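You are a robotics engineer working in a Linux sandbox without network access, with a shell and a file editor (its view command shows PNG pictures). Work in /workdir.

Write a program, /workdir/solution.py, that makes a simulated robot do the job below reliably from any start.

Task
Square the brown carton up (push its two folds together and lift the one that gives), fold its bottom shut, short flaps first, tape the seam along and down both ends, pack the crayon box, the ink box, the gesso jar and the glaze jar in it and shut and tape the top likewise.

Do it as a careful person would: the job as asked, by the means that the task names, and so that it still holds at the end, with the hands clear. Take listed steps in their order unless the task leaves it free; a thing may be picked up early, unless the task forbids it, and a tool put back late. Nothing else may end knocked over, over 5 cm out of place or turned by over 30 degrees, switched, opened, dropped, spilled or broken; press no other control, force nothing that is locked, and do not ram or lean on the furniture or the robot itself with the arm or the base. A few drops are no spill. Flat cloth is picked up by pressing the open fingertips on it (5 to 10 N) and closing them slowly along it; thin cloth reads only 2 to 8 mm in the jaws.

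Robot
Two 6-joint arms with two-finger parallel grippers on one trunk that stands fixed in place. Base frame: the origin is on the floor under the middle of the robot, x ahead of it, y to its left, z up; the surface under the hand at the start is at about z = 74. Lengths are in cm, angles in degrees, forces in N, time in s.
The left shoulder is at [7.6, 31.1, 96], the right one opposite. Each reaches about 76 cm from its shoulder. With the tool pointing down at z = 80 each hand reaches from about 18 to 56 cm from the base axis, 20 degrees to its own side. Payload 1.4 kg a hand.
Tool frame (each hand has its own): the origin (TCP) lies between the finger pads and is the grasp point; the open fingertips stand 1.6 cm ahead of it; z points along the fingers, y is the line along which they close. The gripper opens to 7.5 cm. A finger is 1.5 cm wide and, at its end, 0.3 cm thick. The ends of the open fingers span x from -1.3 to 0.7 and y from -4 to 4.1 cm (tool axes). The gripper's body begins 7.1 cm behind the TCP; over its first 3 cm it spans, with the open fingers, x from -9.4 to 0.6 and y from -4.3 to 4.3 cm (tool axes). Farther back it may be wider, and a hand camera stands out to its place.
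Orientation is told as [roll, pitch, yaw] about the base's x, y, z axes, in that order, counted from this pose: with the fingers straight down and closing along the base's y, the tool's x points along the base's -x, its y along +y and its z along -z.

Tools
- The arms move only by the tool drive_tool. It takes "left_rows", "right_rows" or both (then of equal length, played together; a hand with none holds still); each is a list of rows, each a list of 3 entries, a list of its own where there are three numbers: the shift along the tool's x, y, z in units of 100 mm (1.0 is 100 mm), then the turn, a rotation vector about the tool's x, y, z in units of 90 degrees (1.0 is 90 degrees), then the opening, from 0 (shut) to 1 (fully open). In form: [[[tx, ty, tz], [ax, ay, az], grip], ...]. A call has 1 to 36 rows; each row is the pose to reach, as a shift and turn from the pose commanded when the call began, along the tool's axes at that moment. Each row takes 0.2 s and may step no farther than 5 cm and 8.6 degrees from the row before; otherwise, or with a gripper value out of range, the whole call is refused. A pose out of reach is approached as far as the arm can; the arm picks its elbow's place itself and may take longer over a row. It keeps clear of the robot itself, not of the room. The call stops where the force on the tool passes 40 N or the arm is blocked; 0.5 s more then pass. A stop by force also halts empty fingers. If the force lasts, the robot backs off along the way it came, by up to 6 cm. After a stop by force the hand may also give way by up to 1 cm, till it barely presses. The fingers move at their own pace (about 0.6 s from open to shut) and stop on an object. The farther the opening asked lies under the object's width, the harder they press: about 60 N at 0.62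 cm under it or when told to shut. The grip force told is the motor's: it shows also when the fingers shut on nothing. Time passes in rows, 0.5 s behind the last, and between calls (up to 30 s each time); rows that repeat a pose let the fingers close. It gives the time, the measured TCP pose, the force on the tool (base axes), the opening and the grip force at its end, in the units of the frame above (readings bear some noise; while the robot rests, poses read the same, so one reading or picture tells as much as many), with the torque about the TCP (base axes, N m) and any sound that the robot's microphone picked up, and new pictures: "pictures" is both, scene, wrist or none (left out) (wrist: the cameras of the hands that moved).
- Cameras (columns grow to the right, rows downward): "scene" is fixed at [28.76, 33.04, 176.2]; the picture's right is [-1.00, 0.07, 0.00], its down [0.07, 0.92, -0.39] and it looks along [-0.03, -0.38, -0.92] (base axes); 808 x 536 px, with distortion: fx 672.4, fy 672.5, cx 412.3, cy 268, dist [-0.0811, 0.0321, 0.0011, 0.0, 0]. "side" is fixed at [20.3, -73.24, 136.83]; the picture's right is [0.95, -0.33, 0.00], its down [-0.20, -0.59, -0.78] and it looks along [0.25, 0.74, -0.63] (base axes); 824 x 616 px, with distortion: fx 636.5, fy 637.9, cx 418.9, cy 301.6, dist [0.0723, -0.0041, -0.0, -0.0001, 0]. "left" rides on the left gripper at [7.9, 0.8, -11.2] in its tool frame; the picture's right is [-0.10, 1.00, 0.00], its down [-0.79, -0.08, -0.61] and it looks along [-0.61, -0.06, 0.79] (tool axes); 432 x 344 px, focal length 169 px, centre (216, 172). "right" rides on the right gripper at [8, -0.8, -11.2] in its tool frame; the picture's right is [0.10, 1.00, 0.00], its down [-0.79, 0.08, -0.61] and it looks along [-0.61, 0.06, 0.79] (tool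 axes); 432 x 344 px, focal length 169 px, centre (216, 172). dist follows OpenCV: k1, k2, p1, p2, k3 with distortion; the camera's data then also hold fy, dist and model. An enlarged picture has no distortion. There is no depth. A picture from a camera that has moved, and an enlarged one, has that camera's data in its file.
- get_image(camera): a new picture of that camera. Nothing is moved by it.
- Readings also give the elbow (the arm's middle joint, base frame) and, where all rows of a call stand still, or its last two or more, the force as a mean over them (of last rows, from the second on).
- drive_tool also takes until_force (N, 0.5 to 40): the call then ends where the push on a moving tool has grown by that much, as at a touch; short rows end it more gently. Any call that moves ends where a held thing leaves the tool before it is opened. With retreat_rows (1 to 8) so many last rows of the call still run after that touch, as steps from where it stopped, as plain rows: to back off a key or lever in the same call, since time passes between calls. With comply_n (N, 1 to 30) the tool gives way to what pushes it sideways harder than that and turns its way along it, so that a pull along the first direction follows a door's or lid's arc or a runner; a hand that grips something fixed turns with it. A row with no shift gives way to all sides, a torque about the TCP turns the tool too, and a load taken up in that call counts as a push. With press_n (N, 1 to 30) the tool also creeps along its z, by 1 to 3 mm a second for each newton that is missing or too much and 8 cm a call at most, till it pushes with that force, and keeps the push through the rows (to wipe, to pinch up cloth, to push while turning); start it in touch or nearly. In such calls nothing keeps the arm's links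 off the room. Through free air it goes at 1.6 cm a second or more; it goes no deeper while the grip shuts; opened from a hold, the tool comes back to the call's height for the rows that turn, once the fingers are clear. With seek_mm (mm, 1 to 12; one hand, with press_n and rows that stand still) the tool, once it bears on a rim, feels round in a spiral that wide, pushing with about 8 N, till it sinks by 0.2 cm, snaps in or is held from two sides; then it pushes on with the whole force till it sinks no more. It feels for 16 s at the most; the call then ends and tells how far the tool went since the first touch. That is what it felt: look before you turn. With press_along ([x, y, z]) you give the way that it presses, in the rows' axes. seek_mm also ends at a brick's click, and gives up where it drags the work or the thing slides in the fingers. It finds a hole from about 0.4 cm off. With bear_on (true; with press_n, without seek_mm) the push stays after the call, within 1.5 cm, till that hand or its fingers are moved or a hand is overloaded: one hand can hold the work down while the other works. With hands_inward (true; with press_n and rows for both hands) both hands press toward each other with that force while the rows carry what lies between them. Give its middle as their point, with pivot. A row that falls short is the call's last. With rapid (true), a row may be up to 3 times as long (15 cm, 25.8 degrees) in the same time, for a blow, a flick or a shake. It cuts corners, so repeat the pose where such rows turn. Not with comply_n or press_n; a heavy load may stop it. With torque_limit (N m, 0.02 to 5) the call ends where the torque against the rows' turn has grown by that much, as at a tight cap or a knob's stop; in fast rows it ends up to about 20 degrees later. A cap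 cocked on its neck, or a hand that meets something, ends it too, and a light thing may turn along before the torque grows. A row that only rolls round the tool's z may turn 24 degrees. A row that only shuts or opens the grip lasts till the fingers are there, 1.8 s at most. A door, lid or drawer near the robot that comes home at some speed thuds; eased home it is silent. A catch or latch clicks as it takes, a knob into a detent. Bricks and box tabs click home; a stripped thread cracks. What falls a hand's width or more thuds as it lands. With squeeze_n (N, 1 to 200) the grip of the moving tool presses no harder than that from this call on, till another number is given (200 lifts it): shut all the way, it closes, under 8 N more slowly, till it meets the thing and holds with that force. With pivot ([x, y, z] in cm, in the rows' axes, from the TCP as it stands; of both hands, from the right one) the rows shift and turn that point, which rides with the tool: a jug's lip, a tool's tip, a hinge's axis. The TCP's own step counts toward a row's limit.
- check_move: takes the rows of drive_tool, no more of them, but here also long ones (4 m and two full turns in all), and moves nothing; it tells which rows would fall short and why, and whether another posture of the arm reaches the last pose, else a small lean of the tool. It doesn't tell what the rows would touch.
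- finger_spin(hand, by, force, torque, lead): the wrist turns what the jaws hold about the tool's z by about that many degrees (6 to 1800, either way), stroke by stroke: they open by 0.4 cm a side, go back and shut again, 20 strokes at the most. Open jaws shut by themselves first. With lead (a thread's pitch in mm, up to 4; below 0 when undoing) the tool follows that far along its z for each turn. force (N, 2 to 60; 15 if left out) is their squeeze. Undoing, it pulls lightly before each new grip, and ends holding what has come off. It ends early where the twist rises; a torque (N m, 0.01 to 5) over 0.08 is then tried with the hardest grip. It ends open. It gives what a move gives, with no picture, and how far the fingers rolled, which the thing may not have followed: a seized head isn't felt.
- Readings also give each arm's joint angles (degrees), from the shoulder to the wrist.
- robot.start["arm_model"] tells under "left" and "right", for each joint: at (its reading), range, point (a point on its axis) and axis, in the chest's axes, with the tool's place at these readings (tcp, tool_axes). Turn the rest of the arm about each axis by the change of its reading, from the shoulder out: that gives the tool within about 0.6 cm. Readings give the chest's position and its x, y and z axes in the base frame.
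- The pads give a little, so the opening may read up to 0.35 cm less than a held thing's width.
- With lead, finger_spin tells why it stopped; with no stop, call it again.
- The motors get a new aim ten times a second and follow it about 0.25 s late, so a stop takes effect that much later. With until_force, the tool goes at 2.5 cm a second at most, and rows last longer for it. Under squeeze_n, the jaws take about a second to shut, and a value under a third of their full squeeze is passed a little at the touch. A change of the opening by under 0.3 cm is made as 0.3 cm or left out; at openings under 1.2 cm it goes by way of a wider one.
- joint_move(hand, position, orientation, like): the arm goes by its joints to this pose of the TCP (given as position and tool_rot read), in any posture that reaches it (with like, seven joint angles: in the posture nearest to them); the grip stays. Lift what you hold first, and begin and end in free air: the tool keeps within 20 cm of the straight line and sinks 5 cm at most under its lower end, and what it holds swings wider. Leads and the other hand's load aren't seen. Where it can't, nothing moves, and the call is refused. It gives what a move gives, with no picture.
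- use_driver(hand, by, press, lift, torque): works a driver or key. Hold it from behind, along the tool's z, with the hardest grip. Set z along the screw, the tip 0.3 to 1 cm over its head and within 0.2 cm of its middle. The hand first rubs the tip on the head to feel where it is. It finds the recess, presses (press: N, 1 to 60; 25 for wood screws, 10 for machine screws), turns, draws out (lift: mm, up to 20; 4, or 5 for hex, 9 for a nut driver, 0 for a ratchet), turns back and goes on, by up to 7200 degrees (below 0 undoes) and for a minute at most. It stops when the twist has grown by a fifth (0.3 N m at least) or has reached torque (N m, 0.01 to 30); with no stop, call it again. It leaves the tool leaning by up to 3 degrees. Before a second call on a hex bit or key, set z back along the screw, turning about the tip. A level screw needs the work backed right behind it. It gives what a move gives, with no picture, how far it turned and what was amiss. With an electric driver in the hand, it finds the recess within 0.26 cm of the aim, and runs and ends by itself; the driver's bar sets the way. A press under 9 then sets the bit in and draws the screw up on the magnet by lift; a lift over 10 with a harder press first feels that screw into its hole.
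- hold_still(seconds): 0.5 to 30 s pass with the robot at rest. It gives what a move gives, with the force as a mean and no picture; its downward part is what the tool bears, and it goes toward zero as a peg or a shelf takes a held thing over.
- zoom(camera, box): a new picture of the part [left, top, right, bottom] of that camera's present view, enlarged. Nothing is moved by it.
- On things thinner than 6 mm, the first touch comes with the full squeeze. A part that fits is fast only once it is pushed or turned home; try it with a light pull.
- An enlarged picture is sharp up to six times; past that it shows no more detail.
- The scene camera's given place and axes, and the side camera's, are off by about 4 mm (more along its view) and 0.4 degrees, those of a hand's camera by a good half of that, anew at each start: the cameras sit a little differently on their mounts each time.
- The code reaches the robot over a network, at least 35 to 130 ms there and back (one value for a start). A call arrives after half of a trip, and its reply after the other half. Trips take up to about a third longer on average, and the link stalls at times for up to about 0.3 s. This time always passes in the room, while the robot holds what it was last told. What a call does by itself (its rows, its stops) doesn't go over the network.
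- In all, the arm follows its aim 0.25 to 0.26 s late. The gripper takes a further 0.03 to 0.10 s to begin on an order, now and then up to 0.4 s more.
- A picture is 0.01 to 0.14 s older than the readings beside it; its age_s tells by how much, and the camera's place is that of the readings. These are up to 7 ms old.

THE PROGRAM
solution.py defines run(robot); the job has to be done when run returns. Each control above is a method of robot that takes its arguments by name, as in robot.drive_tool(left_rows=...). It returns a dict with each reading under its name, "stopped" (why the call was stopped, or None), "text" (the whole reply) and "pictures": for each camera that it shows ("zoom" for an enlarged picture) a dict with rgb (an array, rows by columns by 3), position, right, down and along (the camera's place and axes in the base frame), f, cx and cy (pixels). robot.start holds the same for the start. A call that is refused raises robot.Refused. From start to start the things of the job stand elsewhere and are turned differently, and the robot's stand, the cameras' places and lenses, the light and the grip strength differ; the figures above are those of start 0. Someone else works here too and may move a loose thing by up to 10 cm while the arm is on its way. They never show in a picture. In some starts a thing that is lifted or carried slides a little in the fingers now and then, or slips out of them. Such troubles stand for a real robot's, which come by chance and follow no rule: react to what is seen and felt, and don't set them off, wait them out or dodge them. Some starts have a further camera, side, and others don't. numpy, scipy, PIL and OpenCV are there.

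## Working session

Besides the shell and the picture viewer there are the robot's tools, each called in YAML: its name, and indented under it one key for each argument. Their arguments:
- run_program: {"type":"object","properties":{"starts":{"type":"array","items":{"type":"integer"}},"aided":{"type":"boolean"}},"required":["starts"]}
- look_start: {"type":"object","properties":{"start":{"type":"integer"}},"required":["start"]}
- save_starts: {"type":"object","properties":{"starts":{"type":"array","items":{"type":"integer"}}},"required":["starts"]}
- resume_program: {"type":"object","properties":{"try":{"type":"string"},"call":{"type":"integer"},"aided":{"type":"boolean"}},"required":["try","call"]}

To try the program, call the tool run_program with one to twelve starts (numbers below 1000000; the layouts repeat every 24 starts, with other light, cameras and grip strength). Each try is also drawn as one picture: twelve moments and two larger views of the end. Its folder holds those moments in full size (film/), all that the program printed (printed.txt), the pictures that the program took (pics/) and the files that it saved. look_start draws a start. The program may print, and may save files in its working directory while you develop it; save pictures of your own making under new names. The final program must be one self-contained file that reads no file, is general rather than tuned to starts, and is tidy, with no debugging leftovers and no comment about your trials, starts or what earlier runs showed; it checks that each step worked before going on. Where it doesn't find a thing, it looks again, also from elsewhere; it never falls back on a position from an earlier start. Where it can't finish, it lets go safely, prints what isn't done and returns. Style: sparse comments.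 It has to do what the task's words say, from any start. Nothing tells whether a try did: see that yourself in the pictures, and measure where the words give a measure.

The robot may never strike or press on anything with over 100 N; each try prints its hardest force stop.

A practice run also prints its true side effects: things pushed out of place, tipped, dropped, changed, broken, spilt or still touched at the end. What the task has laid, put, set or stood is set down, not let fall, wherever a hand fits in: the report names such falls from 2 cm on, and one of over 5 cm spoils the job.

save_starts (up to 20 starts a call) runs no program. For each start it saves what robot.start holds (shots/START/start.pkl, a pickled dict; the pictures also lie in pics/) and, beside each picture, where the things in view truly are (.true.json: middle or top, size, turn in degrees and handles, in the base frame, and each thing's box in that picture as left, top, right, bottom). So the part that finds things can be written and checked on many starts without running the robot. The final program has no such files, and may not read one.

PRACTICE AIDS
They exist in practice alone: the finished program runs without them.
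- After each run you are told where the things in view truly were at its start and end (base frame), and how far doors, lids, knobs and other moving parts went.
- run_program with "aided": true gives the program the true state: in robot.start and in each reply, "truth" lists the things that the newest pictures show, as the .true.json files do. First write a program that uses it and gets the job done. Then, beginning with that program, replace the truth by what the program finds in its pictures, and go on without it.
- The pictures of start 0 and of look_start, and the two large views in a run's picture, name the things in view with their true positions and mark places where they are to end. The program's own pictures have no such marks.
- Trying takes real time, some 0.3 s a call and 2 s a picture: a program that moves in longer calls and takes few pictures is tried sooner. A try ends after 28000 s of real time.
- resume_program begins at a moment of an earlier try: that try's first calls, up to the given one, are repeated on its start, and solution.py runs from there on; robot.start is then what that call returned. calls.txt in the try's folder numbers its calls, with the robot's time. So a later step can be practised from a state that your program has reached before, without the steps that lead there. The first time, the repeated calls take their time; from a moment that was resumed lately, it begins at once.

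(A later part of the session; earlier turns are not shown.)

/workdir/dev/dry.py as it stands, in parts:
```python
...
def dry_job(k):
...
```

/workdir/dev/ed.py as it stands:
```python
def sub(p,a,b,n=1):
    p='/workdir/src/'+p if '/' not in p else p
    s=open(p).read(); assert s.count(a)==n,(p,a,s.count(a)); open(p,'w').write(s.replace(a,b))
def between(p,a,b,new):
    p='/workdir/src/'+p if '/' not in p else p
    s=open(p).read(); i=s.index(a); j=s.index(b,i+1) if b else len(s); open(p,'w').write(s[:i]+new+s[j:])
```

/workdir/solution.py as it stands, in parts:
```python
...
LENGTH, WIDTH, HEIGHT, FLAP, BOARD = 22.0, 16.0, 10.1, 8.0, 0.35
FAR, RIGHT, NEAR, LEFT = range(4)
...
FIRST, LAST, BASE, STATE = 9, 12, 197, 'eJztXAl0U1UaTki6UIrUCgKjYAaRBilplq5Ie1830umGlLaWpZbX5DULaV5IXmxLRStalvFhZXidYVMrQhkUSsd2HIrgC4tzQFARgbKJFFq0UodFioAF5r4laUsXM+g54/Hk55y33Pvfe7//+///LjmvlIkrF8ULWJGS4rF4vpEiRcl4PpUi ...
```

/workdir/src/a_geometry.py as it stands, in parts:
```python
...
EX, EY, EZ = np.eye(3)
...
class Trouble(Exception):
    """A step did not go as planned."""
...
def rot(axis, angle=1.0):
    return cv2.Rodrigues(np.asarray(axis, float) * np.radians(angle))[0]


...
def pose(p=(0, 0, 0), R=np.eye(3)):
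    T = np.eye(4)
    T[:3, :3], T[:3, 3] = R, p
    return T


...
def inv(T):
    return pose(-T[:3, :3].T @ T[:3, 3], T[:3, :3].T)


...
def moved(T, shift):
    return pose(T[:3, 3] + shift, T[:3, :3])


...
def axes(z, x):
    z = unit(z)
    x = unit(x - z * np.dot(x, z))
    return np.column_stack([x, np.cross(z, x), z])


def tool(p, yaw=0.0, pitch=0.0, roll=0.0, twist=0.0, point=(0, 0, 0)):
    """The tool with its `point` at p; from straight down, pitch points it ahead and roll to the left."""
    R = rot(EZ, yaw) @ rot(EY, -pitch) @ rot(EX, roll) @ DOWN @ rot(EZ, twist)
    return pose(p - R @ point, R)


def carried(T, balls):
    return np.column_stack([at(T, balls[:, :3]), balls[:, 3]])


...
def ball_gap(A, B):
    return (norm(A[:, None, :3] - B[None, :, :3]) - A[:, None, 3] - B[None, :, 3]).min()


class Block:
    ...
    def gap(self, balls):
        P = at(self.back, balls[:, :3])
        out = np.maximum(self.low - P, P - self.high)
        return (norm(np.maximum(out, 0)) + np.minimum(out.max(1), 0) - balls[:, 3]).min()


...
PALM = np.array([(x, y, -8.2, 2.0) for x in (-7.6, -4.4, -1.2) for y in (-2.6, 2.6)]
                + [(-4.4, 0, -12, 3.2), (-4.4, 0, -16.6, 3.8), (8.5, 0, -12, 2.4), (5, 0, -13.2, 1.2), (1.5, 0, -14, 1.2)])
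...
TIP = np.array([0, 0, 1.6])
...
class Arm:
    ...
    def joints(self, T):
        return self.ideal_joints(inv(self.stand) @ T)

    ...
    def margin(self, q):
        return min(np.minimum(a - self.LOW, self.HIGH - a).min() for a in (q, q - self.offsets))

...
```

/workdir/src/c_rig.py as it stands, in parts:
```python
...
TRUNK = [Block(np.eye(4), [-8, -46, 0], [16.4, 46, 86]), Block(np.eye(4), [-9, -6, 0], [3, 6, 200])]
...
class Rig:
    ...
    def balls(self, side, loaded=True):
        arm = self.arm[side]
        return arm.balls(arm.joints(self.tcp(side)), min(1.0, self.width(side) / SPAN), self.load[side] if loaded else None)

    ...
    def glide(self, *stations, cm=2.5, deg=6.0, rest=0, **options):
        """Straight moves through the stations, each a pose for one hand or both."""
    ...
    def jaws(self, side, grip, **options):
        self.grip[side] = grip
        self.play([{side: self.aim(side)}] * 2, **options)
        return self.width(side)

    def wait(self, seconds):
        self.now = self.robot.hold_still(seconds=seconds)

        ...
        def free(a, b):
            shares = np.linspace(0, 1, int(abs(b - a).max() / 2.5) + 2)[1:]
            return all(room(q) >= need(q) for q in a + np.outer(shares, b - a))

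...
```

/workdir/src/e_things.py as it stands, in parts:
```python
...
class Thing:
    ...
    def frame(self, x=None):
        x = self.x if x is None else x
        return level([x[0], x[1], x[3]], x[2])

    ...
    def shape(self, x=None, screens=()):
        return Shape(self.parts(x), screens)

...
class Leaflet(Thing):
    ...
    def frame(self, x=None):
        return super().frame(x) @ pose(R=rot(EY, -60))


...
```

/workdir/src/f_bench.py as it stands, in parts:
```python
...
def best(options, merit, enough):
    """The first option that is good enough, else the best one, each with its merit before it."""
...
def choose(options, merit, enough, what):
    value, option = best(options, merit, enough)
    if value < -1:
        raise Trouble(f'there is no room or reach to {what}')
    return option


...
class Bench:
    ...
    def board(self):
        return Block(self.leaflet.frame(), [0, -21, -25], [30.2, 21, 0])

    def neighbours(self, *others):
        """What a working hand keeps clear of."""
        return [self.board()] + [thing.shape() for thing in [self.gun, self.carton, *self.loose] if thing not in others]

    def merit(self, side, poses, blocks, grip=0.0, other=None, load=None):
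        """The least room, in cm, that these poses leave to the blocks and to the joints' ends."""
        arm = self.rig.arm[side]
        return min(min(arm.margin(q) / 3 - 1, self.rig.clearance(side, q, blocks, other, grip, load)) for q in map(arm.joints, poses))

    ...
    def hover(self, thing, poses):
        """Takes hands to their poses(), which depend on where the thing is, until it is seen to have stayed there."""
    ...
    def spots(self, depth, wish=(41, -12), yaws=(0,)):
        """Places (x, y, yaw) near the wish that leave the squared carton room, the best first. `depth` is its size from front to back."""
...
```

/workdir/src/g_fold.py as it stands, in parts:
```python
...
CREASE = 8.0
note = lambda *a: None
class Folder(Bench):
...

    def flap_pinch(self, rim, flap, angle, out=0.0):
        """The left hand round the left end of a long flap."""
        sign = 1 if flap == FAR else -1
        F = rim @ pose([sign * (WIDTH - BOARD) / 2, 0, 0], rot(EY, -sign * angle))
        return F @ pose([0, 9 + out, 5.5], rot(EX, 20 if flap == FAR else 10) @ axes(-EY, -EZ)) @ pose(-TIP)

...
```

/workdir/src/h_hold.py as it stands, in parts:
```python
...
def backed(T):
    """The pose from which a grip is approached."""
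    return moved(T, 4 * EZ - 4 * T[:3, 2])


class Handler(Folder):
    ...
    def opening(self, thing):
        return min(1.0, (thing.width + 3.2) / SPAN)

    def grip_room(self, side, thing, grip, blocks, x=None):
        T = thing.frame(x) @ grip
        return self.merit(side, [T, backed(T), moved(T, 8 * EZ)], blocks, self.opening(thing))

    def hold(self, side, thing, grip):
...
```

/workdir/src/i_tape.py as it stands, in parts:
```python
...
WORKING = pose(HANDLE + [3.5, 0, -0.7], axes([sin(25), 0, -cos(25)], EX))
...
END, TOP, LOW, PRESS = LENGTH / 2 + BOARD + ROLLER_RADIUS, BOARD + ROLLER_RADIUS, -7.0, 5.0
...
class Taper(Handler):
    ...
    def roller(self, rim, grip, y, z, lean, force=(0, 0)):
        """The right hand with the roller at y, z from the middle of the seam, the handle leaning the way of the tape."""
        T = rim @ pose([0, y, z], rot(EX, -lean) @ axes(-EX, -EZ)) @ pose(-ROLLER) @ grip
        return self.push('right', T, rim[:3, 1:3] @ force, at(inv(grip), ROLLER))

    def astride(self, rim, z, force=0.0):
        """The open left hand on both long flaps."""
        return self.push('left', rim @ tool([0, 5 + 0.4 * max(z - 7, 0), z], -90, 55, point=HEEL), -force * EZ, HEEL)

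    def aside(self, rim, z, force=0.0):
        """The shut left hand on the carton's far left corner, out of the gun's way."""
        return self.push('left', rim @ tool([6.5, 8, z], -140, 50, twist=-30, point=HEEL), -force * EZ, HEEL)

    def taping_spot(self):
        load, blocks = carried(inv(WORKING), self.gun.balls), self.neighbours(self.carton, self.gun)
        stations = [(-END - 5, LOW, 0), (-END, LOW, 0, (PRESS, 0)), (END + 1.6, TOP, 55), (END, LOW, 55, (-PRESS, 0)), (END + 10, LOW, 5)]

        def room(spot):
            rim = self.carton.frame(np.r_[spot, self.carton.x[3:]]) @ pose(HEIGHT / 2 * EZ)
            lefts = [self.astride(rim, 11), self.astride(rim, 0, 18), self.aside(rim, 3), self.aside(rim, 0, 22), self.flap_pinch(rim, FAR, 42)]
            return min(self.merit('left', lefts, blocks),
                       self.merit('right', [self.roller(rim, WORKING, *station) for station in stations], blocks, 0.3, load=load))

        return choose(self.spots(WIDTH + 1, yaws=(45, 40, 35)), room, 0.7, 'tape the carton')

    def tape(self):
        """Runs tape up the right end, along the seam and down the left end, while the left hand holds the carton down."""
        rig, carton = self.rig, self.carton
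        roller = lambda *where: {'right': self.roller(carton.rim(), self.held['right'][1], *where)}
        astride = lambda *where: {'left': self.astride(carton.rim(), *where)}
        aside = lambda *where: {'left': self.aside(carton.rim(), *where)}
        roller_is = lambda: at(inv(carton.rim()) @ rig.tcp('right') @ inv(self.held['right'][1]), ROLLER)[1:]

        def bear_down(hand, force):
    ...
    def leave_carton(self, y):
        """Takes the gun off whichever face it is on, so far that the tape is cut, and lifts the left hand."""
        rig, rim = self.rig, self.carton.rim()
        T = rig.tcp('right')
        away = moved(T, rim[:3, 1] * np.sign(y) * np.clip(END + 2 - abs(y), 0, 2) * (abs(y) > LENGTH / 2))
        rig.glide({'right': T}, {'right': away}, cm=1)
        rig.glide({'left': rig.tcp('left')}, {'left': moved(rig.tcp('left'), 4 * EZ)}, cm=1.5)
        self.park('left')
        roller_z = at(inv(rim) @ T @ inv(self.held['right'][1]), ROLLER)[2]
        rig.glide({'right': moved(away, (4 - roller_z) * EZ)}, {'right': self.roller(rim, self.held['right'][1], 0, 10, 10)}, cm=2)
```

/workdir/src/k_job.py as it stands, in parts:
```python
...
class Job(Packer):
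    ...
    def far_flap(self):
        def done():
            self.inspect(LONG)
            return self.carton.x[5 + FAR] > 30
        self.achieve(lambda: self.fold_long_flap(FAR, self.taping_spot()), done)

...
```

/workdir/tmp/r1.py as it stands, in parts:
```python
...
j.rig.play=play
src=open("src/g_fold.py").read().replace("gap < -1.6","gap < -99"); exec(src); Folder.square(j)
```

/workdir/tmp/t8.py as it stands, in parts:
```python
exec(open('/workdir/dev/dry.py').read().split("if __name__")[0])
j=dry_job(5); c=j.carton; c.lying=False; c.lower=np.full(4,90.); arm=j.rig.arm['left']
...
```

```bash
cd /workdir && cat dev/dry.py dev/tail.py dev/mk2.py dev/nt.sh dev/ov.py dev/last.py dev/ed.py dev/harvest.py
```

```text
"""Kinematic dry run: dry.py LAST layouts..."""
exec(open('/workdir/dev/lib.py').read())
import traceback
START=pickle.load(open('/workdir/shots/0/start.pkl','rb')); LAY=pickle.load(open('/workdir/tmp/layouts.pkl','rb'))
class Fake:
    class Refused(Exception): pass
    start=START
    def __init__(self): self.rows=0; self.calls=0
choose0=choose
def dry_job(k):
    f=Fake(); j=Job(f); rig=j.rig; j.worst={}; j.stage=0; j.trace=[]
    j.table,j.front=LAY[k]['table'],LAY[k]['front']
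    for t in [j.carton,j.gun,j.leaflet]+j.loose: t.x=LAY[k]['x'][t.name].copy()
    rig.sent={s:rig.arm[s].to_readings(PARK[s]) for s in SIGN}; rig.free=dict(PARK); rig.aims=dict(PARK); rig.grip=dict.fromkeys(SIGN,0.0)
    rig.tcp=lambda s:rig.free[s]; rig.fake_width={}
    rig.width=lambda s:max(rig.grip[s]*SPAN,rig.fake_width.get(s,0.3))
    rig.wait=lambda s:None
    def note(key,v,info=''):
        key=(j.stage,key)
        if key not in j.worst or v<j.worst[key][0]: j.worst[key]=(v,info)
    def play(steps,**o):
        n=len(steps); f.rows+=n+3; f.calls+=1; rig.heard='rip'+'snap'*(f.calls%5==0)
        who=[fr.name for fr in traceback.extract_stack()[-5:-1]]
        for i,step in enumerate(steps):
            for s,T in step.items():
                rig.free[s]=rig.aims[s]=T; q=rig.arm[s].joints(T); note('margin '+s[0],rig.arm[s].margin(q),[q.round().tolist(),who[-3:]])
            if i%2==0 or i==n-1:
                B={s:rig.balls(s) for s in SIGN}; note('arms',ball_gap(B['left'],B['right']),who[-2:])
                for s in step:
                    note('leaflet',j.board().gap(B[s]),who[-3:]); note('trunk',min(b.gap(B[s][:-5]) for b in TRUNK)); note('table',(B[s][14:,2]-B[s][14:,3]).min()-j.table+0.5,who[-3:])
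                    if not set(who[-3:-1])&{'grasp','let_go','slide_gun','settle','jaws','set_down','lift'}:
                        for t in j.loose+[j.gun]:
                            if t not in [h[0] for h in j.held.values()]: note(t.name[:4],j.shapes(t).gap(B[s]),who[-3:])
                    if who[-2]=='travel' or 'leave_carton' in who: note('carton',j.shapes(j.carton).gap(B[s][B[s][:,3]>1.05]),who[-4:])
        j.trace.append((j.stage,dict(rig.free),dict(rig.grip),j.carton.x.copy()))
    cache={}
    def shapes(t):
        key=(t.name,tuple(t.x),getattr(t,'lying',0))
        if key not in cache: cache[key]=t.shape()
        return cache[key]
    j.shapes=shapes
    rig.play=play; j.see=lambda *a,**k:[]; j.look=lambda *a,**k:[]
    j.inspect=lambda *a,**k:j.look_round(j.carton.shape().middle,28)
    j.fake=f; j.gauge_gun=lambda:None
    grasp=j.grasp
    def grasp2(side,thing,grip):
        rig.fake_width[side]=thing.width; j.grasps.append(side[0]+':'+thing.name[:3]); return grasp(side,thing,grip)
    unload=j.unload
    def unload2(side):
        unload(side); rig.fake_width[side]=0.3
    j.grasp,j.unload=grasp2,unload2; j.grasps=[]
    def choose2(options,merit,enough,what):
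        o=choose0(options,merit,enough,what)
        if what!='look': note(what,merit(o),np.round(np.hstack(o),0).astype(int).tolist() if not isinstance(o,np.ndarray) or o.ndim==1 else '')
        return o
    globals()['choose']=choose2
    # no softness here: the aim is the pose
    for s in SIGN: rig.arm[s].pushing=lambda T,*l:T
    j.achieve=lambda act,done,**k:(act(),done())
    return j
def report(j,limits={'margin l':6,'margin r':6,'arms':1.5,'table':0.3}):
    for (st,key),(v,info) in j.worst.items():
        if v<limits.get(key,0.3): print('    stage',st,key,'%.1f'%v,info)
if __name__=='__main__':
    last=int(sys.argv[1])
    for k in map(int,sys.argv[2:] or LAY):
        j=dry_job(k); t0=time.time()
        if os.path.exists('/workdir/dev/dry_patch.py'): exec(open('/workdir/dev/dry_patch.py').read())
        try:
            spots=[]
            for j.stage in range(1,min(last+1,len(STEPS))):
                STEPS[j.stage][1](j)
                if j.stage in (2,5,9,16): spots.append(j.carton.x[:3].round().astype(int).tolist())
        except Trouble as e: print('  TROUBLE',j.stage,e)
        print(k,'calls',j.fake.calls,'time %.0f'%(j.fake.rows*0.2),'cpu %.0f'%(time.time()-t0),str(spots).replace(' ',''),*[g for g in j.grasps if g[0]=='l']); report(j)


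# ================= development harness =================
import pickle, base64, zlib, time as _time, traceback
np.set_printoptions(suppress=True, precision=2, linewidth=200, legacy='1.25')


class Recorder:
    def __init__(self, robot, base):
        self.robot, self.count, self.Refused, self.start = robot, base, robot.Refused, robot.start
        self.truth, self.log, self.views, self.marks, self.notes = {}, [], [], {}, []
        self.time = 0
        self.take(robot.start, 'start', {})

    def take(self, r, name, kw):
        for t in r.get('truth', []):
            self.truth[t['name'].replace('brown carton ', '')] = dict(t, call=self.count)
        self.time = r.get('time', self.time)
        self.log.append(dict({k: v for k, v in r.items() if k not in ('pictures', 'truth')}, call=self.count, name=name))

    def __getattr__(self, name):
        def call(**kw):
            r = getattr(self.robot, name)(**kw)
            self.count += 1
            self.take(r, name, kw)
            if r.get('stopped'):
                say('STOP', r['stopped'][:140])
            if 'thud' in str(r.get('heard', '')):
                say('THUD')
            return r
        return call


def keep(view, tag, extra=None):
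    pic = {k: v for k, v in view.picture.items() if k != 'rgb'}
    REC.views.append(dict(pic=pic, png=cv2.imencode('.jpg', view.rgb, [1, 97])[1].tobytes(), T=view.T, robot=view.robot, tag=tag, call=REC.count, truth=dict(REC.truth), extra=extra))


def say(*a):
    REC.notes.append(' '.join(map(str, [f'#{REC.count} t{REC.time:.0f}', *[('%.2f' % x if isinstance(x, float) else x) for x in a]])))


def freeze(o, memo):
    if isinstance(o, Recorder): return ('$robot',)
    if isinstance(o, View): return ('$view', {k: v for k, v in o.picture.items() if k != 'rgb'}, o.rgb.shape)
    if isinstance(o, (Bench, Rig, Arm, Thing)):
        if id(o) in memo: return ('$ref', memo[id(o)])
        memo[id(o)] = len(memo)
        return ('$obj', type(o).__name__, memo[id(o)], {k: freeze(v, memo) for k, v in o.__dict__.items() if k not in ('solids', 'play')})
    if isinstance(o, dict): return {k: freeze(v, memo) for k, v in o.items() if k not in ('pictures', 'truth')}
    if isinstance(o, list) or isinstance(o, tuple) and any(isinstance(v, Thing) for v in o): return [freeze(v, memo) for v in o]
    return o


def thaw(o, memo, fresh):
    if isinstance(o, tuple) and o and isinstance(o[0], str) and o[0][0] == '$':
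        if o[0] == '$robot': return REC
        if o[0] == '$view': return View(dict(o[1], rgb=np.zeros(o[2], np.uint8)))
        if o[0] == '$ref': return memo[o[1]]
        cls = Job if o[1] == 'Job' else type(fresh[o[3]['name']]) if 'name' in o[3] else globals()[o[1]]
        obj = memo[o[2]] = cls.__new__(cls)
        if 'name' in o[3]: obj.__dict__.update(fresh[o[3]['name']].__dict__)
        obj.__dict__.update({k: thaw(v, memo, fresh) for k, v in o[3].items() if not ('name' in o[3] and k in ('steps',))})
        return obj
    if isinstance(o, dict): return {k: thaw(v, memo, fresh) for k, v in o.items()}
    if isinstance(o, list): return [thaw(v, memo, fresh) for v in o]
    return o


def true_state(thing):
    T = REC.truth
    if thing.name == 'carton':
        out = []
        if 'left wall' in T and 'right wall' in T:
            a, b = (np.array(T[n]['centre']) for n in ('left wall', 'right wall'))
            out += ['true', (a + b) / 2, 'axis', np.array(T['left wall']['axis']), 'age', REC.count - min(T['left wall']['call'], T['right wall']['call'])]
        if 'left wall' in T: out += ['corner', T['left wall']['now']]
        if 'brown carton' in T: out += ['yaw', T['brown carton']['yaw'], 'tilt', T['brown carton']['tilt']]
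        out += [{n.replace(' flap', ''): int(t['now']) for n, t in T.items() if 'flap' in n and abs(t['now']) > 3}]
        return out
    t = T.get({'tape gun': 'red tape gun'}.get(thing.name, thing.name))
    if not t: return []
    if thing.name == 'tape gun': return ['handle', at(thing.frame(), HANDLE)[:2], 'true', np.array(t['handles'][0]), t['yaw'], t.get('tilt')]
    return ['true', np.array(t['centre']), t['yaw'], t.get('tilt')]


def instrument():
    fit, see, view, inspect = Thing.fit, Bench.see, Rig.view, Bench.inspect

    def fit2(self, *a, **k):
        x, q = fit(self, *a, **k); self.last_quality = q
        if q < FOUND: say('  poor fit', self.name, x, q)
        return x, q

    def see2(self, thing, *a, **k):
        views = see(self, thing, *a, **k)
        say('  see', thing.name, thing.x, 'q', float(thing.last_quality), len(views), *true_state(thing))
        REC.marks.setdefault('seen', []).append((REC.count, thing.name, thing.x.copy(), getattr(thing, 'lying', None), np.array(getattr(thing, 'lower', 0)), [v.call for v in views if hasattr(v, 'call')]))
        return views

    def view2(self, camera, *a, **k):
        v = view(self, camera, *a, **k); v.call = REC.count
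        if REC.keeping: keep(v, camera)
        return v
    Thing.fit, Bench.see, Rig.view = fit2, see2, view2
    globals()['note'] = lambda *a: say('   .', *[{k: np.round(v, 2) for k, v in x.items()} if isinstance(x, dict) else x for x in a])
    globals()['print'] = lambda *a: say('PRINT', *a)


def run(robot):
    global REC
    import builtins
    REC = Recorder(robot, BASE)
    instrument()
    if STATE:
        fresh = [Carton(), tape_gun(), Leaflet(), *goods()]
        job = thaw(pickle.loads(zlib.decompress(base64.b64decode(STATE))), {}, {t.name: t for t in fresh})
        job.__dict__.setdefault('held', {}); job.rig.__dict__.setdefault('aims', {}); job.rig.__dict__.setdefault('weight', dict.fromkeys(SIGN, (ZERO, ZERO)))
    else:
        job = Job(REC)
    t0 = _time.time()
    try:
        for k in range(FIRST, min(LAST + 1, len(STEPS))):
            REC.marks[k] = (REC.count, zlib.compress(pickle.dumps(freeze(job, {}))))
            REC.keeping = k > 0
            say('==', k, STEPS[k][0])
            STEPS[k][1](job)
            if k == 0: say('table', job.table, 'front', job.front, 'leaflet', job.leaflet.x, *[(t.name[:4], t.x[:3].round(1).tolist()) for t in [job.carton, job.gun] + job.loose])
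        REC.marks[k + 1] = (REC.count, zlib.compress(pickle.dumps(freeze(job, {}))))
        if 'extra' in globals(): extra(job)
        builtins.print('ok', REC.count, int(REC.time), int(_time.time() - t0))
    except Exception as e:
        say(traceback.format_exc()[-900:]); builtins.print('FAILED', k, repr(e))
    finally:
        pickle.dump(dict(log=REC.log, views=REC.views, marks=REC.marks), open('log.pkl', 'wb'))
        open('notes.txt', 'w').write('\n'.join(REC.notes) + '\n')
"""mk2.py LAST [RUN FIRST] [extra.py]"""
import sys,glob,pickle,base64
a=[x for x in sys.argv[1:] if not x.endswith('.py')]; ex=[x for x in sys.argv[1:] if x.endswith('.py')]
src=''.join(open(f).read() for f in sorted(glob.glob('/workdir/src/*.py')))+open('/workdir/dev/tail.py').read()+''.join('\n\n'+open(f).read() for f in ex)
last=int(a[0]); first=base=0; state=''
if len(a)>1:
    run=glob.glob(f'/workdir/runs/{a[1]}*')[0]; first=int(a[2])
    base,blob=pickle.load(open(run+'/log.pkl','rb'))['marks'][first]; state=base64.b64encode(blob).decode()
    print('resume',run.split('/')[-1],'call',base)
open('/workdir/solution.py','w').write(src+f'\nFIRST, LAST, BASE, STATE = {first}, {last}, {base}, {state!r}\n')
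compile(open('/workdir/solution.py').read(),'solution.py','exec')
#!/bin/bash
# nt.sh RUN [tail]
for f in /workdir/runs/$1*/notes.txt; do echo "== $f" | sed 's#/workdir/runs/##'; grep -v 'poor fit\|\. touch \|\. settled\|t0 == 0' $f | sed 's/axis \[[^]]*\] //; s/  */ /g; s/ bottom/B/g; s/ top/T/g; s/see carton/c/; s/ tilt [0-9]*//; s/ age 0//; s/\. / /g; s/'"'"'//g' | cut -c1-${W:-200} | tail -${2:-100}; done
"""ov.py RUN CALL [true flaps F R N L]: the views of the see() that ended at that call, with the fitted carton."""
exec(open('/workdir/dev/lib.py').read())
L,V=load(sys.argv[1]); ims=[]
for call in map(int,sys.argv[2].split(',')):
    s=[m for m in L['marks']['seen'] if m[0]==call][-1]
    t={'carton':Carton,'tape gun':tape_gun}.get(s[1],lambda:{b.name:b for b in [box('crayon box', (10.5, 5.0, 2.4), 'blue'), box('ink box', (9.5, 4.5, 3.6), 'red'),jar('gesso jar', 'white'), jar('glaze jar', 'yellow')]}[s[1]])()
    t.x=s[2].copy()
    if s[1]=='carton': t.lying,t.lower=s[3],s[4]
    for v in V:
        if v.call in s[5]:
            sh=t.shape()
            if 'raw' in sys.argv: sh.edges=np.array([sh.edges.min(0),sh.edges.max(0)]); sh.visible=lambda P,e:np.ones(len(P),bool); im=Image.fromarray(v.rgb).resize((640,480))
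            else: im=overlay(v,[sh])
            ims.append(im.resize((480,360)))
W=Image.new('RGB',(480*3,360*((len(ims)+2)//3)))
for i,im in enumerate(ims): W.paste(im,(480*(i%3),360*(i//3)))
W.save('/workdir/tmp/ov.png')
"""last.py RUN N | call,call: the last N kept views"""
exec(open('/workdir/dev/lib.py').read())
L,V=load(sys.argv[1]); a=sys.argv[2]
V=[v for v in V if v.call in list(map(int,a.strip(',').split(',')))] if ',' in a else V[-int(a):]
w=int(os.environ.get('W',480)); h=w*3//4; n=min(3,len(V)); W=Image.new('RGB',(w*n,h*((len(V)+n-1)//n)))
for i,v in enumerate(V):
    im=Image.fromarray(v.rgb).resize((w,h),Image.BICUBIC); ImageDraw.Draw(im).text((2,2),f'{v.call} {v.tag}',fill=(255,0,255)); W.paste(im,(w*(i%n),h*(i//n)))
W.save('/workdir/tmp/ov.png')
def sub(p,a,b,n=1):
    p='/workdir/src/'+p if '/' not in p else p
    s=open(p).read(); assert s.count(a)==n,(p,a,s.count(a)); open(p,'w').write(s.replace(a,b))
def between(p,a,b,new):
    p='/workdir/src/'+p if '/' not in p else p
    s=open(p).read(); i=s.index(a); j=s.index(b,i+1) if b else len(s); open(p,'w').write(s[:i]+new+s[j:])
import pickle,glob,zlib,re
LAY=pickle.load(open('/workdir/tmp/layouts.pkl','rb'))
for f in sorted(glob.glob('/workdir/runs/0[5-9]*/log.pkl')+glob.glob('/workdir/runs/1*/log.pkl')):
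    k=int(re.search(r'start(\d+)',f).group(1))%24
    if k in LAY and not LAY[k].get('guessed'): continue
    m=pickle.load(open(f,'rb'))['marks']
    if 1 not in m: continue
    j=pickle.loads(zlib.decompress(m[1][1]))[3]
    LAY[k]=dict(table=j['table'],front=j['front'],x={t[3]['name']:t[3]['x'] for t in [j['carton'],j['gun'],j['leaflet']]+j['loose']}); print('new',k)
pickle.dump(dict(sorted(LAY.items())),open('/workdir/tmp/layouts.pkl','wb'))
```

View /workdir/start0/pics/000_scene.png

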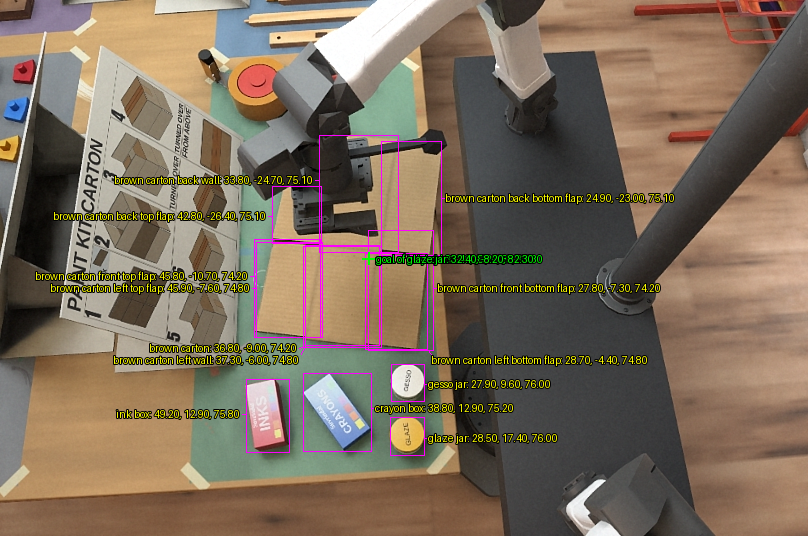

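```bash
cd /workdir && cp -r src tmp/src_bak2 && cat > tmp/e.py <<'EOF'
import sys; sys.path.insert(0,'/workdir/dev')
from ed import *
between('g_fold.py','    def flap_pinch(',None,'''    def flap_pinch(self, rim, flap, tilt, angle, out=0.0):
        """The left hand round the left end of a long flap."""
        sign = 1 if flap == FAR else -1
        F = rim @ pose([sign * (WIDTH - BOARD) / 2, 0, 0], rot(EY, -sign * angle))
        return F @ pose([0, 9 + out, 5.5], rot(EX, tilt) @ axes(-EY, -EZ)) @ pose(-TIP)

    def flap_tilt(self, rim, flap, first=0.0):
        """The room that the best tilt of that hand leaves, and the tilt."""
        blocks, places = self.neighbours(self.carton), ((first, 6), (first, 0), (42, 6), (60, 0), (78, 0))
        room = lambda tilt: self.merit('left', [self.flap_pinch(rim, flap, tilt, *place) for place in places], blocks, 0.5)
        return best((20, 28, 35, 42) if flap == FAR else (10, 20, 28, 35), room, 1)

    def fold_long_flap(self, flap, pick_goal=None):
        """Bends a long flap in over the short ones; if told so, then draws the carton by it to pick_goal(tilt)."""
        rig, carton = self.rig, self.carton
        first, tilt = carton.x[5 + flap], lambda: self.flap_tilt(carton.rim(), flap, first)[1]
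        pinch = lambda angle, out=0.0: {'left': self.flap_pinch(carton.rim(), flap, chosen, angle, out)}
        holder = lambda back: {'right': carton.rim() @ tool([2.3, 0, -1.2], 0, 28, point=TIP + [0.6, 0, back])}
        holding = max(carton.x[5 + FAR], carton.x[5 + NEAR]) < 25
        rig.grip = {'left': 0.5, 'right': 1.0}
        self.hover(carton, lambda: {'left': self.flap_pinch(carton.rim(), flap, tilt(), first, 6), **(holder(11.5) if holding else {})})
        chosen = tilt()
        goal = pick_goal(chosen) if pick_goal else None
        note('tilt', chosen, goal)
        rig.glide(pinch(first), cm=1.5)
        if not 0.05 < rig.jaws('left', 0.0, squeeze_n=40) < 0.9:
            raise Trouble('the fingers missed the flap')
        if holding:
            rig.glide(holder(6), cm=2)
            rig.glide(holder(0), cm=0.7)
            rig.glide(*map(pinch, np.linspace(first, 47, 8)), cm=0.7)
            rig.glide(holder(13), cm=2)
        rig.glide(*map(pinch, np.linspace(47 if holding else first, 78, 8)), cm=0.7)
        rig.wait(CREASE)
        rig.glide(*map(pinch, np.linspace(78, 42, 6)), cm=0.8)
        carton.x[5 + flap] = 42
        if goal is not None:
            stations, start = [], carton.x[:3].copy()
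            for s in np.linspace(0, 1, 9):
                carton.x[:3] = start + s * (goal - start)
                stations.append(pinch(42))
            rig.glide(*stations, cm=1.2, deg=3, rest=1)
        rig.jaws('left', 0.3)
        rig.glide(pinch(42, 6), cm=1.5)
''')
between('i_tape.py','    def taping_spot(','    def tape(','''    def taping_spot(self, tilt):
        load, blocks = carried(inv(WORKING), self.gun.balls), self.neighbours(self.carton, self.gun)
        stations = [(-END - 5, LOW, 0), (-END, LOW, 0, (PRESS, 0)), (END + 1.6, TOP, 55), (END, LOW, 55, (-PRESS, 0)), (END + 10, LOW, 5)]

        def room(spot):
            rim = self.carton.frame(np.r_[spot, self.carton.x[3:]]) @ pose(HEIGHT / 2 * EZ)
            lefts = [self.astride(rim, 11), self.astride(rim, 0, 18), self.aside(rim, 3), self.aside(rim, 0, 22),
                     self.flap_pinch(rim, FAR, tilt, 42), self.flap_pinch(rim, FAR, tilt, 42, 6)]
            return min(self.merit('left', lefts, blocks),
                       self.merit('right', [self.roller(rim, WORKING, *station) for station in stations], blocks, 0.3, load=load))

        return choose(self.spots(WIDTH + 1, yaws=(45, 41)), room, 0.7, 'tape the carton')

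''')
sub('k_job.py','self.fold_long_flap(FAR, self.taping_spot())','self.fold_long_flap(FAR, self.taping_spot)')
sub('h_hold.py','''        T = thing.frame(x) @ grip
        return self.merit(side, [T, backed(T), moved(T, 8 * EZ)], blocks, self.opening(thing))''','''        T = thing.frame(x) @ grip
        above = carried(T, PALM)[:, 2] - PALM[:, 3] - self.table
        return min(above.min(), self.merit(side, [T, backed(T), moved(T, 8 * EZ)], blocks, self.opening(thing), load=PALM[:0]))''')
sub('i_tape.py','''        away = moved(T, rim[:3, 1] * np.sign(y) * np.clip(END + 2 - abs(y), 0, 2) * (abs(y) > LENGTH / 2))''','''        away = moved(T, rim[:3, 1] * np.sign(y) * 2 * (abs(y) > LENGTH / 2))''')
EOF
python3 tmp/e.py && cat dev/lib.py && (for k in 3 5 0 1; do python3 dev/dry.py 18 $k > tmp/dry_$k.txt 2>&1 & done; wait; cat tmp/dry_{3,5,0,1}.txt); nproc
```

```text
import glob,os,sys,pickle,time,json
for f in sorted(glob.glob('/workdir/src/*.py')): exec(compile(open(f).read(),f,'exec'))
from PIL import Image, ImageDraw
sys.path.insert(0,'/workdir/tmp')
from mont import mont
np.set_printoptions(suppress=True, precision=2, linewidth=200)
def load(run):
    run=glob.glob(f'/workdir/runs/{run}*')[0] if not run.startswith('/') else run
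    L=pickle.load(open(run+'/log.pkl','rb')); V=[]
    for d in L['views']:
        v=View(dict(d['pic'],rgb=cv2.imdecode(np.frombuffer(d['png'],np.uint8),1)),d['T'],d['robot']); v.tag,v.call,v.truth=d['tag'],d['call'],d['truth']; v.extra=d.get('extra'); V.append(v)
    return L,V
def plan_rgb(v,T,x0,x1,y0,y1,step):
    X,Y=np.meshgrid(np.arange(x0,x1,step),np.arange(y1,y0,-step))
    uv=v.pixels(at(T,np.dstack([X,Y,0*X]))).astype(np.float32)
    return cv2.remap(v.rgb,uv[...,0],uv[...,1],cv2.INTER_CUBIC)
def gridded(img,x0,y1,step,every=2):
    im=Image.fromarray(img); d=ImageDraw.Draw(im,'RGBA')
    for x in range(int(np.ceil(x0/every))*every,int(x0+img.shape[1]*step),every):
        c=(x-x0)/step; d.line([c,0,c,im.height],fill=(255,255,0,70)); d.text((c+2,2),f'{x}',fill=(0,0,255))
    for y in range(int(y1//every)*every,int(y1-img.shape[0]*step),-every):
        r=(y1-y)/step; d.line([0,r,im.width,r],fill=(255,255,0,70)); d.text((2,r),f'{y}',fill=(0,0,255))
    return im
def overlay(v,shapes,margin=25,crop=True,colour=(255,0,255)):
    im=Image.fromarray(v.rgb); U=[v.pixels(s.edges[s.visible(s.edges,v.eye)]) for s in shapes]; A=np.vstack(U)
    lo=np.maximum(A.min(0)-margin,0) if crop else np.zeros(2); hi=np.minimum(A.max(0)+margin,v.size) if crop else v.size
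    if (hi-lo).min()<8: lo,hi=np.zeros(2),v.size
    m=(lo+hi)/2; h=max((hi-lo)[0]/4,(hi-lo)[1]/3); lo=np.round(m-[2*h,1.5*h]); hi=np.round(m+[2*h,1.5*h])
    k=640/(hi-lo)[0]; im=im.crop((*lo,*hi)).resize((640,480),Image.BICUBIC); d=ImageDraw.Draw(im)
    for u in A: c=(u+0.5-lo)*k; d.ellipse([*(c-1.1),*(c+1.1)],fill=colour)
    return im
3 calls 308 time 775 cpu 14 [[41,-12,0],[45,-12,41],[41,-18,20],[45,-12,41]] l:cra l:ink
    stage 6 arms 0.6 ['tape', 'glide']
    stage 6 table -0.0 ['tape', 'set_down', 'glide']
    stage 6 carton -0.5 ['<lambda>', 'tape', 'leave_carton', 'glide']
    stage 10 table -1.1 ['bring_nearer', 'set_down', 'glide']
    stage 11 table -0.2 ['bring_nearer', 'set_down', 'glide']
    stage 12 table 0.1 ['pack', 'lift', 'glide']
    stage 13 table 0.1 ['pack', 'lift', 'glide']
    stage 17 table -0.0 ['tape', 'set_down', 'glide']
    stage 17 carton -1.6 ['<lambda>', 'tape', 'leave_carton', 'glide']
    stage 18 table 0.3 ['<lambda>', 'slide_gun', 'glide']
5 calls 293 time 743 cpu 15 [[41,-13,0],[42,-20,41],[38,-20,10],[42,-18,41]] l:gla
    stage 1 tape -0.1 ['<lambda>', 'square', 'glide']
    stage 2 margin r 5.4 [[-12.0, 41.0, 70.0, 83.0, 52.0, -27.0], ['<lambda>', 'turn', 'glide']]
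    stage 5 tape the carton -0.5 [42, -20, 41]
    stage 6 trunk 0.3 
    stage 6 table 0.0 ['tape', 'set_down', 'glide']
    stage 6 carton -0.5 ['<lambda>', 'tape', 'leave_carton', 'glide']
    stage 10 table -0.5 ['pack', 'lift', 'glide']
    stage 11 margin r 5.8 [[35.0, 70.0, 30.0, 49.0, 59.0, -41.0], ['pack', 'lift', 'glide']]
    stage 12 table 0.1 ['pack', 'lift', 'glide']
    stage 13 margin r 6.0 [[19.0, 16.0, 88.0, 82.0, 125.0, 101.0], ['<lambda>', 'pack', 'glide']]
    stage 13 table -0.5 ['bring_nearer', 'set_down', 'glide']
    stage 16 margin l 2.9 [[58.0, 48.0, 132.0, -85.0, 95.0, -79.0], ['<lambda>', 'fold_long_flap', 'glide']]
    stage 16 tape the carton -0.5 [42, -18, 41]
    stage 17 trunk 0.2 
    stage 17 table 0.0 ['tape', 'set_down', 'glide']
    stage 17 carton -0.5 ['<lambda>', 'tape', 'leave_carton', 'glide']
    stage 18 table 0.3 ['<lambda>', 'slide_gun', 'glide']
  TROUBLE 5 there is no room or reach to look
0 calls 53 time 145 cpu 6 [[40,-12,0]]
    stage 5 arms 0.1 ['fold_long_flap', 'glide']
    stage 5 tape the carton -0.9 [36, -28, 45]
1 calls 308 time 777 cpu 15 [[41,-12,0],[45,-13,41],[41,-19,15],[45,-12,41]] l:cra l:ink
    stage 1 gess -0.1 ['<lambda>', 'square', 'glide']
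    stage 1 tape 0.1 ['<lambda>', 'square', 'glide']
    stage 6 table 0.0 ['tape', 'set_down', 'glide']
    stage 6 carton -0.5 ['<lambda>', 'tape', 'leave_carton', 'glide']
    stage 10 table -1.1 ['bring_nearer', 'set_down', 'glide']
    stage 11 table -0.2 ['bring_nearer', 'set_down', 'glide']
    stage 12 table 0.1 ['pack', 'lift', 'glide']
    stage 13 table 0.1 ['pack', 'lift', 'glide']
    stage 17 table 0.0 ['tape', 'set_down', 'glide']
    stage 18 table 0.3 ['<lambda>', 'slide_gun', 'glide']
2
```

```bash
cd /workdir && python3 - <<'EOF'
import sys; sys.path.insert(0,'/workdir/dev')
from ed import *
sub('/workdir/dev/dry.py',"note('table',(B[s][14:,2]-B[s][14:,3]).min()-j.table+0.5,who[-3:])","U=rig.balls(s,False); note('table',(U[14:,2]-U[14:,3]).min()-j.table+0.3,who[-3:])")
sub('/workdir/dev/dry.py',"'rip'+'snap'*(f.calls%5==0)","'rip'+'snap'*(f.calls%5==0 and rig.free['right'][2,3]<200 and getattr(j,'cut',0)%5==4); j.cut=getattr(j,'cut',0)+1")
sub('/workdir/dev/dry.py',"'rip'+'snap'*(f.calls%5==0 and rig.free['right'][2,3]<200 and getattr(j,'cut',0)%5==4); j.cut=getattr(j,'cut',0)+1","'rip'+'snap'*(sys._getframe(2).f_locals.get('out',0)>=6)")
EOF
cat > dev/dryall.sh <<'EOF'
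#!/bin/bash
# dryall.sh LAST layouts...
L=$1; shift; ks=${@:-$(seq 0 23)}
export OMP_NUM_THREADS=1 OPENBLAS_NUM_THREADS=1
echo $ks | tr ' ' '\n' | xargs -P 2 -I{} sh -c "python3 /workdir/dev/dry.py $L {} > /workdir/tmp/dry_{}.txt 2>&1"
for k in $ks; do cat /workdir/tmp/dry_$k.txt; done | sed "s/'//g; s/<lambda>, //; s/, glide\]/]/; s/\.0,/,/g; s/    stage/   /"
EOF
chmod +x dev/dryall.sh; python3 -c "
import pickle
L=pickle.load(open('tmp/layouts.pkl','rb'))
import numpy as np
for k,v in L.items(): print(k,v['front'],v.get('guessed',''),*[np.round(x[:3]).astype(int).tolist() for n,x in v['x'].items()])
" | tr -d ','; time dev/dryall.sh 18 0 2 4 6 7 8
```

```text
0 23.0  [34 -17 -11] [50 -46 -4] [54 -17 0] [38 13 124] [48 13 99] [27 9 0] [28 17 0]
1 33.0  [43 -16 8] [53 -46 -4] [64 -16 0] [46 11 -83] [57 10 -174] [37 8 0] [38 19 0]
2 38.0  [46 -20 10] [60 -46 4] [69 -17 0] [56 13 94] [65 11 52] [46 8 0] [40 17 0]
3 33.0  [48 -12 0] [54 -40 0] [64 -12 0] [48 18 93] [63 19 -76] [33 16 0] [37 24 0]
4 38.0  [52 -13 3] [68 -41 -3] [69 -12 0] [54 19 -77] [70 18 -54] [43 14 0] [42 24 0]
5 28.0  [43 -21 -5] [48 -48 -2] [58 -16 -2] [39 12 96] [53 8 84] [31 13 0] [49 18 0]
6 32.0  [44 -16 -5] [55 -42 -4] [63 -12 0] [53 15 70] [63 21 -108] [39 10 0] [39 23 0]
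7 27.0  [42 -21 0] [49 -50 0] [58 -21 0] [42 8 93] [58 7 -138] [33 4 0] [29 12 0]
8 38.0  [54 -27 0] [59 -55 0] [69 -26 0] [53 2 -87] [65 1 126] [45 -1 0] [45 10 0]
9 34.0  [51 -15 -2] [56 -41 2] [65 -11 0] [49 15 -64] [63 20 154] [36 10 0] [37 22 0]
10 34.0  [49 -12 0] [55 -40 0] [65 -12 0] [48 22 75] [64 22 146] [61 11 0] [40 24 0]
11 34.0  [39 -21 0] [63 -51 -5] [64 -21 0] [49 7 -94] [60 11 156] [39 6 0] [39 14 0]
12 28 True [43 8 -59] [61 9 -15] [31 2 0] [33 12 0] [60 -20 0] [50 -50 0] [43 -20 0]
13 27 True [46 10 -130] [58 14 30] [28 10 0] [33 18 0] [44 -16 0] [58 -16 0] [49 -46 0]
14 38 True [54 19 -1] [67 16 -75] [42 15 0] [42 22 0] [70 -10 0] [60 -39 0] [53 -10 0]
15 27 True [44 18 -87] [56 25 -10] [31 11 0] [34 22 0] [58 -11 0] [49 -40 0] [42 -11 0]
16 33 True [56 18 -96] [65 21 -77] [47 20 0] [37 21 0] [46 -10 -16] [64 -10 0] [55 -40 0]
17 32 True [48 12 -87] [39 7 -11] [35 18 0] [65 15 0] [49 -16 0] [64 -16 0] [54 -46 0]
18 38 True [53 20 -89] [63 20 157] [42 12 0] [44 22 0] [50 -13 17] [70 -11 0] [60 -40 0]
19 33 True [41 8 -151] [60 -1 -171] [41 0 0] [54 6 0] [45 -26 21] [64 -26 0] [55 -56 0]
20 28 True [45 20 -86] [62 16 -19] [36 14 0] [37 22 0] [39 -11 3] [60 -11 0] [50 -40 0]
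21 38 True [56 10 -92] [67 10 35] [46 1 0] [44 11 0] [70 -22 0] [60 -51 0] [53 -22 0]
22 33 True [65 19 84] [55 16 59] [43 13 0] [45 24 0] [49 -12 6] [64 -10 0] [55 -40 0]
23 31 True [51 8 63] [66 7 16] [37 6 0] [38 13 0] [50 -22 -2] [62 -21 0] [53 -50 0]
  TROUBLE 5 there is no room or reach to look
0 calls 53 time 145 cpu 3 [[40,-12,0]]
    5 arms 0.1 [fold_long_flap]
    5 tape the carton -0.9 [36, -28, 45]
2 calls 312 time 776 cpu 9 [[46,-12,0],[46,-13,45],[44,-20,15],[46,-12,45]] l:cra l:ink
    1 tape 0.1 [square]
    17 carton -0.2 [tape, hover, travel, travel]
4 calls 338 time 845 cpu 9 [[46,-12,0],[46,-12,45],[44,-18,20],[46,-12,45]] l:cra l:ink l:ges l:gla
    6 leaflet -0.7 [take_gun, slide_gun]
    11 margin r 5.3 [[18, 30, 69, 83, 65, -92.0], [hover, travel, travel]]
    12 margin r 5.7 [[16, 29, 67, 82, 108, 86.0], [hover, travel, travel]]
    13 margin r 5.7 [[46, 27, 58, 69, 111, 112.0], [hover, travel, travel]]
    17 carton -1.7 [tape, hover, travel, travel]
    18 leaflet -1.5 [slide_gun]
6 calls 312 time 782 cpu 9 [[41,-12,0],[45,-12,41],[40,-19,20],[45,-12,41]] l:cra l:ink
    1 gess -0.6 [square]
    6 arms 0.6 [tape]
    17 carton -1.5 [tape, set_down, travel, travel]
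7 calls 312 time 783 cpu 10 [[41,-14,0],[43,-14,41],[38,-20,10],[42,-16,41]] l:cra l:ink
    1 gess -0.6 [square]
    2 margin r 5.6 [[-11, 40, 69, 82, 59, -25.0], [turn]]
    5 tape the carton -0.1 [43, -14, 41]
    16 margin l 2.7 [[58, 49, 132, -85, 95, -79.0], [fold_long_flap]]
    16 tape the carton -0.7 [42, -16, 41]
    17 trunk 0.3 
8 calls 299 time 751 cpu 8 [[46,-19,0],[46,-22,45],[44,-24,10],[46,-12,45]] l:ink
    1 cray -0.2 [square]
    1 gess -0.5 [square]
    1 tape 0.1 [square]
    2 margin r 5.1 [[-16, 47, 56, 83, 57, -31.0], [turn]]
    6 margin l 2.4 [[36, 59, 26, 63, 49, -17.0], [tape, leave_carton]]
    9 margin r 5.8 [[-23, 56, 55, 82, 50, -56.0], [turn]]
real	0m28.072s
user	0m50.273s
sys	0m0.484s
```

```bash
cd /workdir && cat > tmp/s1.py <<'EOF'
import sys; a=sys.argv[1:]; sys.argv=['x']
exec(open('/workdir/dev/dry.py').read().split("if __name__")[0])
k=int(a[0]); top=int(a[1]); j=dry_job(k); c=j.carton; c.lying=False; c.x[4]=90; c.x[5:]=[42,70,42,70]; c.lower=np.full(4,90.*top)
if top: j.loose=[]
rig=j.rig; load=carried(inv(WORKING),j.gun.balls)
def parts(side,T,grip,load=None):
    arm=rig.arm[side]; q=arm.joints(T); B=arm.balls(q,grip,load)
    d={'J%d'%np.minimum(q-arm.LOW,arm.HIGH-q).argmin():arm.margin(q)/3-1,'leaf':j.board().gap(B),'trunk':min(b.gap(B[:-5]) for b in TRUNK)-1}
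    d.update({t.name[:3]:t.shape().gap(B) for t in j.loose})
    n=min(d,key=d.get); return d[n],n,B
stations=[(-END - 5, LOW, 0), (-END, LOW, 0), (END + 1.6, TOP, 55), (END, LOW, 55), (END + 8, LOW, 15)]
for yaw in map(int,a[2].split(',')):
  for x in map(int,a[3].split(',')):
    for y in map(int,a[4].split(',')):
        c.x[:3]=x,y,yaw; rim=c.rim(); out=[]
        L=[parts('left',T,g) for T,g in ((j.astride(rim,11),1),(j.astride(rim,0),1),(j.aside(rim,3),0),(j.aside(rim,0),0))]
        R=[parts('right',j.roller(rim,WORKING,*s),0.3,load) for s in stations]
        g=min(ball_gap(L[3][2],parts('right',j.roller(rim,WORKING,*s),0.3,load)[2]) for s in [(-3,TOP,0),(4,TOP,30),(10,TOP,55),(END+1.6,-2,55),(END,LOW,55)])
        g2=ball_gap(L[1][2],parts('right',j.roller(rim,WORKING,-3,TOP,0),0.3,load)[2])
        print(yaw,x,y,'|',*['%.1f%s'%(v,n) if v<2 else '-' for v,n,_ in L],'|',*['%.1f%s'%(v,n) if v<2 else '-' for v,n,_ in R],'| arms %.1f %.1f'%(g2,g),'leafc %.1f'%j.board().gap(np.c_[c.shape().edges,np.zeros(len(c.shape().edges))]))
EOF
python3 tmp/s1.py 0 0 45,35 34,37,40 -12,-18,-24; python3 tmp/s1.py 0 1 45,35 34,37,40 -12,-18,-24
```

```text
45 34 -12 | - - - - | - - -8.4trunk -7.8trunk -1.0trunk | arms 6.8 3.6 leafc 6.0
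45 34 -18 | - - - - | - - -9.4trunk -8.3trunk -0.2trunk | arms 6.8 3.6 leafc 6.1
45 34 -24 | - - - - | - - -4.7trunk -3.6trunk -0.2trunk | arms 6.8 3.6 leafc 6.1
45 37 -12 | - - - - | - - -6.1trunk -5.3trunk 1.7trunk | arms 6.8 3.6 leafc 3.1
45 37 -18 | - - - - | - - -6.4trunk -5.3trunk - | arms 6.8 3.6 leafc 3.1
45 37 -24 | - - - - | - - -4.7trunk -3.6trunk - | arms 6.8 3.6 leafc 3.1
45 40 -12 | - - - - | - - -3.4trunk -2.3trunk - | arms 6.8 3.6 leafc 0.3
45 40 -18 | - - - - | - - -3.4trunk -2.3trunk - | arms 6.8 3.6 leafc 0.3
45 40 -24 | - - - - | - - -3.3trunk -1.8trunk - | arms 6.8 3.6 leafc 0.3
35 34 -12 | - - - - | - - -5.0trunk -4.6trunk 0.5trunk | arms 6.8 1.4 leafc 6.5
35 34 -18 | - - - - | - - -5.8trunk -4.9trunk 0.9trunk | arms 6.8 3.6 leafc 6.6
35 34 -24 | - - - - | - - -5.8trunk -4.9trunk - | arms 6.8 3.6 leafc 6.6
35 37 -12 | - - - - | - - -2.7trunk -2.0trunk - | arms 6.8 0.4 leafc 3.6
35 37 -18 | - - - - | - - -2.8trunk -2.0trunk - | arms 6.8 3.6 leafc 3.6
35 37 -24 | - - - - | - - -2.8trunk -1.9trunk - | arms 6.8 3.6 leafc 3.6
35 40 -12 | - - - - | - - -0.7trunk -0.1trunk - | arms 6.8 -0.2 leafc 0.7
35 40 -18 | - - - - | - - -0.6trunk 0.1trunk - | arms 6.8 2.8 leafc 0.7
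35 40 -24 | - - 0.2J2 - | - - -0.3trunk 0.7trunk - | arms 6.8 3.6 leafc 0.8
45 34 -12 | - -0.4trunk - - | - - -8.4trunk -7.8trunk -1.0trunk | arms 6.8 3.6 leafc 5.9
45 34 -18 | - -0.4trunk - - | - - -9.4trunk -8.3trunk -0.2trunk | arms 6.8 3.6 leafc 5.9
45 34 -24 | - -0.4trunk - - | - - -4.7trunk -3.6trunk -0.2trunk | arms 6.8 3.6 leafc 5.9
45 37 -12 | - - - - | 1.7leaf - -6.1trunk -5.3trunk 1.7trunk | arms 6.8 3.6 leafc 2.9
45 37 -18 | - - - - | 1.7leaf - -6.4trunk -5.3trunk - | arms 6.8 3.6 leafc 3.0
45 37 -24 | - - - - | - - -4.7trunk -3.6trunk - | arms 6.8 3.6 leafc 3.0
45 40 -12 | - - - - | -0.9leaf - -3.4trunk -2.3trunk - | arms 6.8 3.6 leafc 0.3
45 40 -18 | - - - - | -0.9leaf - -3.4trunk -2.3trunk - | arms 6.8 3.6 leafc 0.3
45 40 -24 | - - - - | -0.4leaf - -3.3trunk -1.8trunk - | arms 6.8 3.6 leafc 0.3
35 34 -12 | - - - - | - - -5.1trunk -4.6trunk 0.5trunk | arms 6.8 2.8 leafc 6.4
35 34 -18 | - - - - | - - -5.8trunk -4.9trunk 0.9trunk | arms 6.8 3.6 leafc 6.4
35 34 -24 | - - - - | - - -5.8trunk -4.9trunk - | arms 6.8 3.6 leafc 6.5
35 37 -12 | - - - - | - - -2.7trunk -2.0trunk - | arms 6.8 2.3 leafc 3.5
35 37 -18 | - - - - | - - -2.8trunk -2.0trunk - | arms 6.8 3.6 leafc 3.5
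35 37 -24 | - - - - | - - -2.8trunk -1.9trunk - | arms 6.8 3.6 leafc 3.5
35 40 -12 | - - - - | 1.8leaf - -0.7trunk -0.2trunk - | arms 6.8 2.3 leafc 0.7
35 40 -18 | - - - - | 1.8leaf - -0.5trunk 0.2trunk - | arms 6.8 3.6 leafc 0.8
35 40 -24 | - - - - | - - -0.3trunk 0.4trunk - | arms 6.8 3.6 leafc 0.8
```

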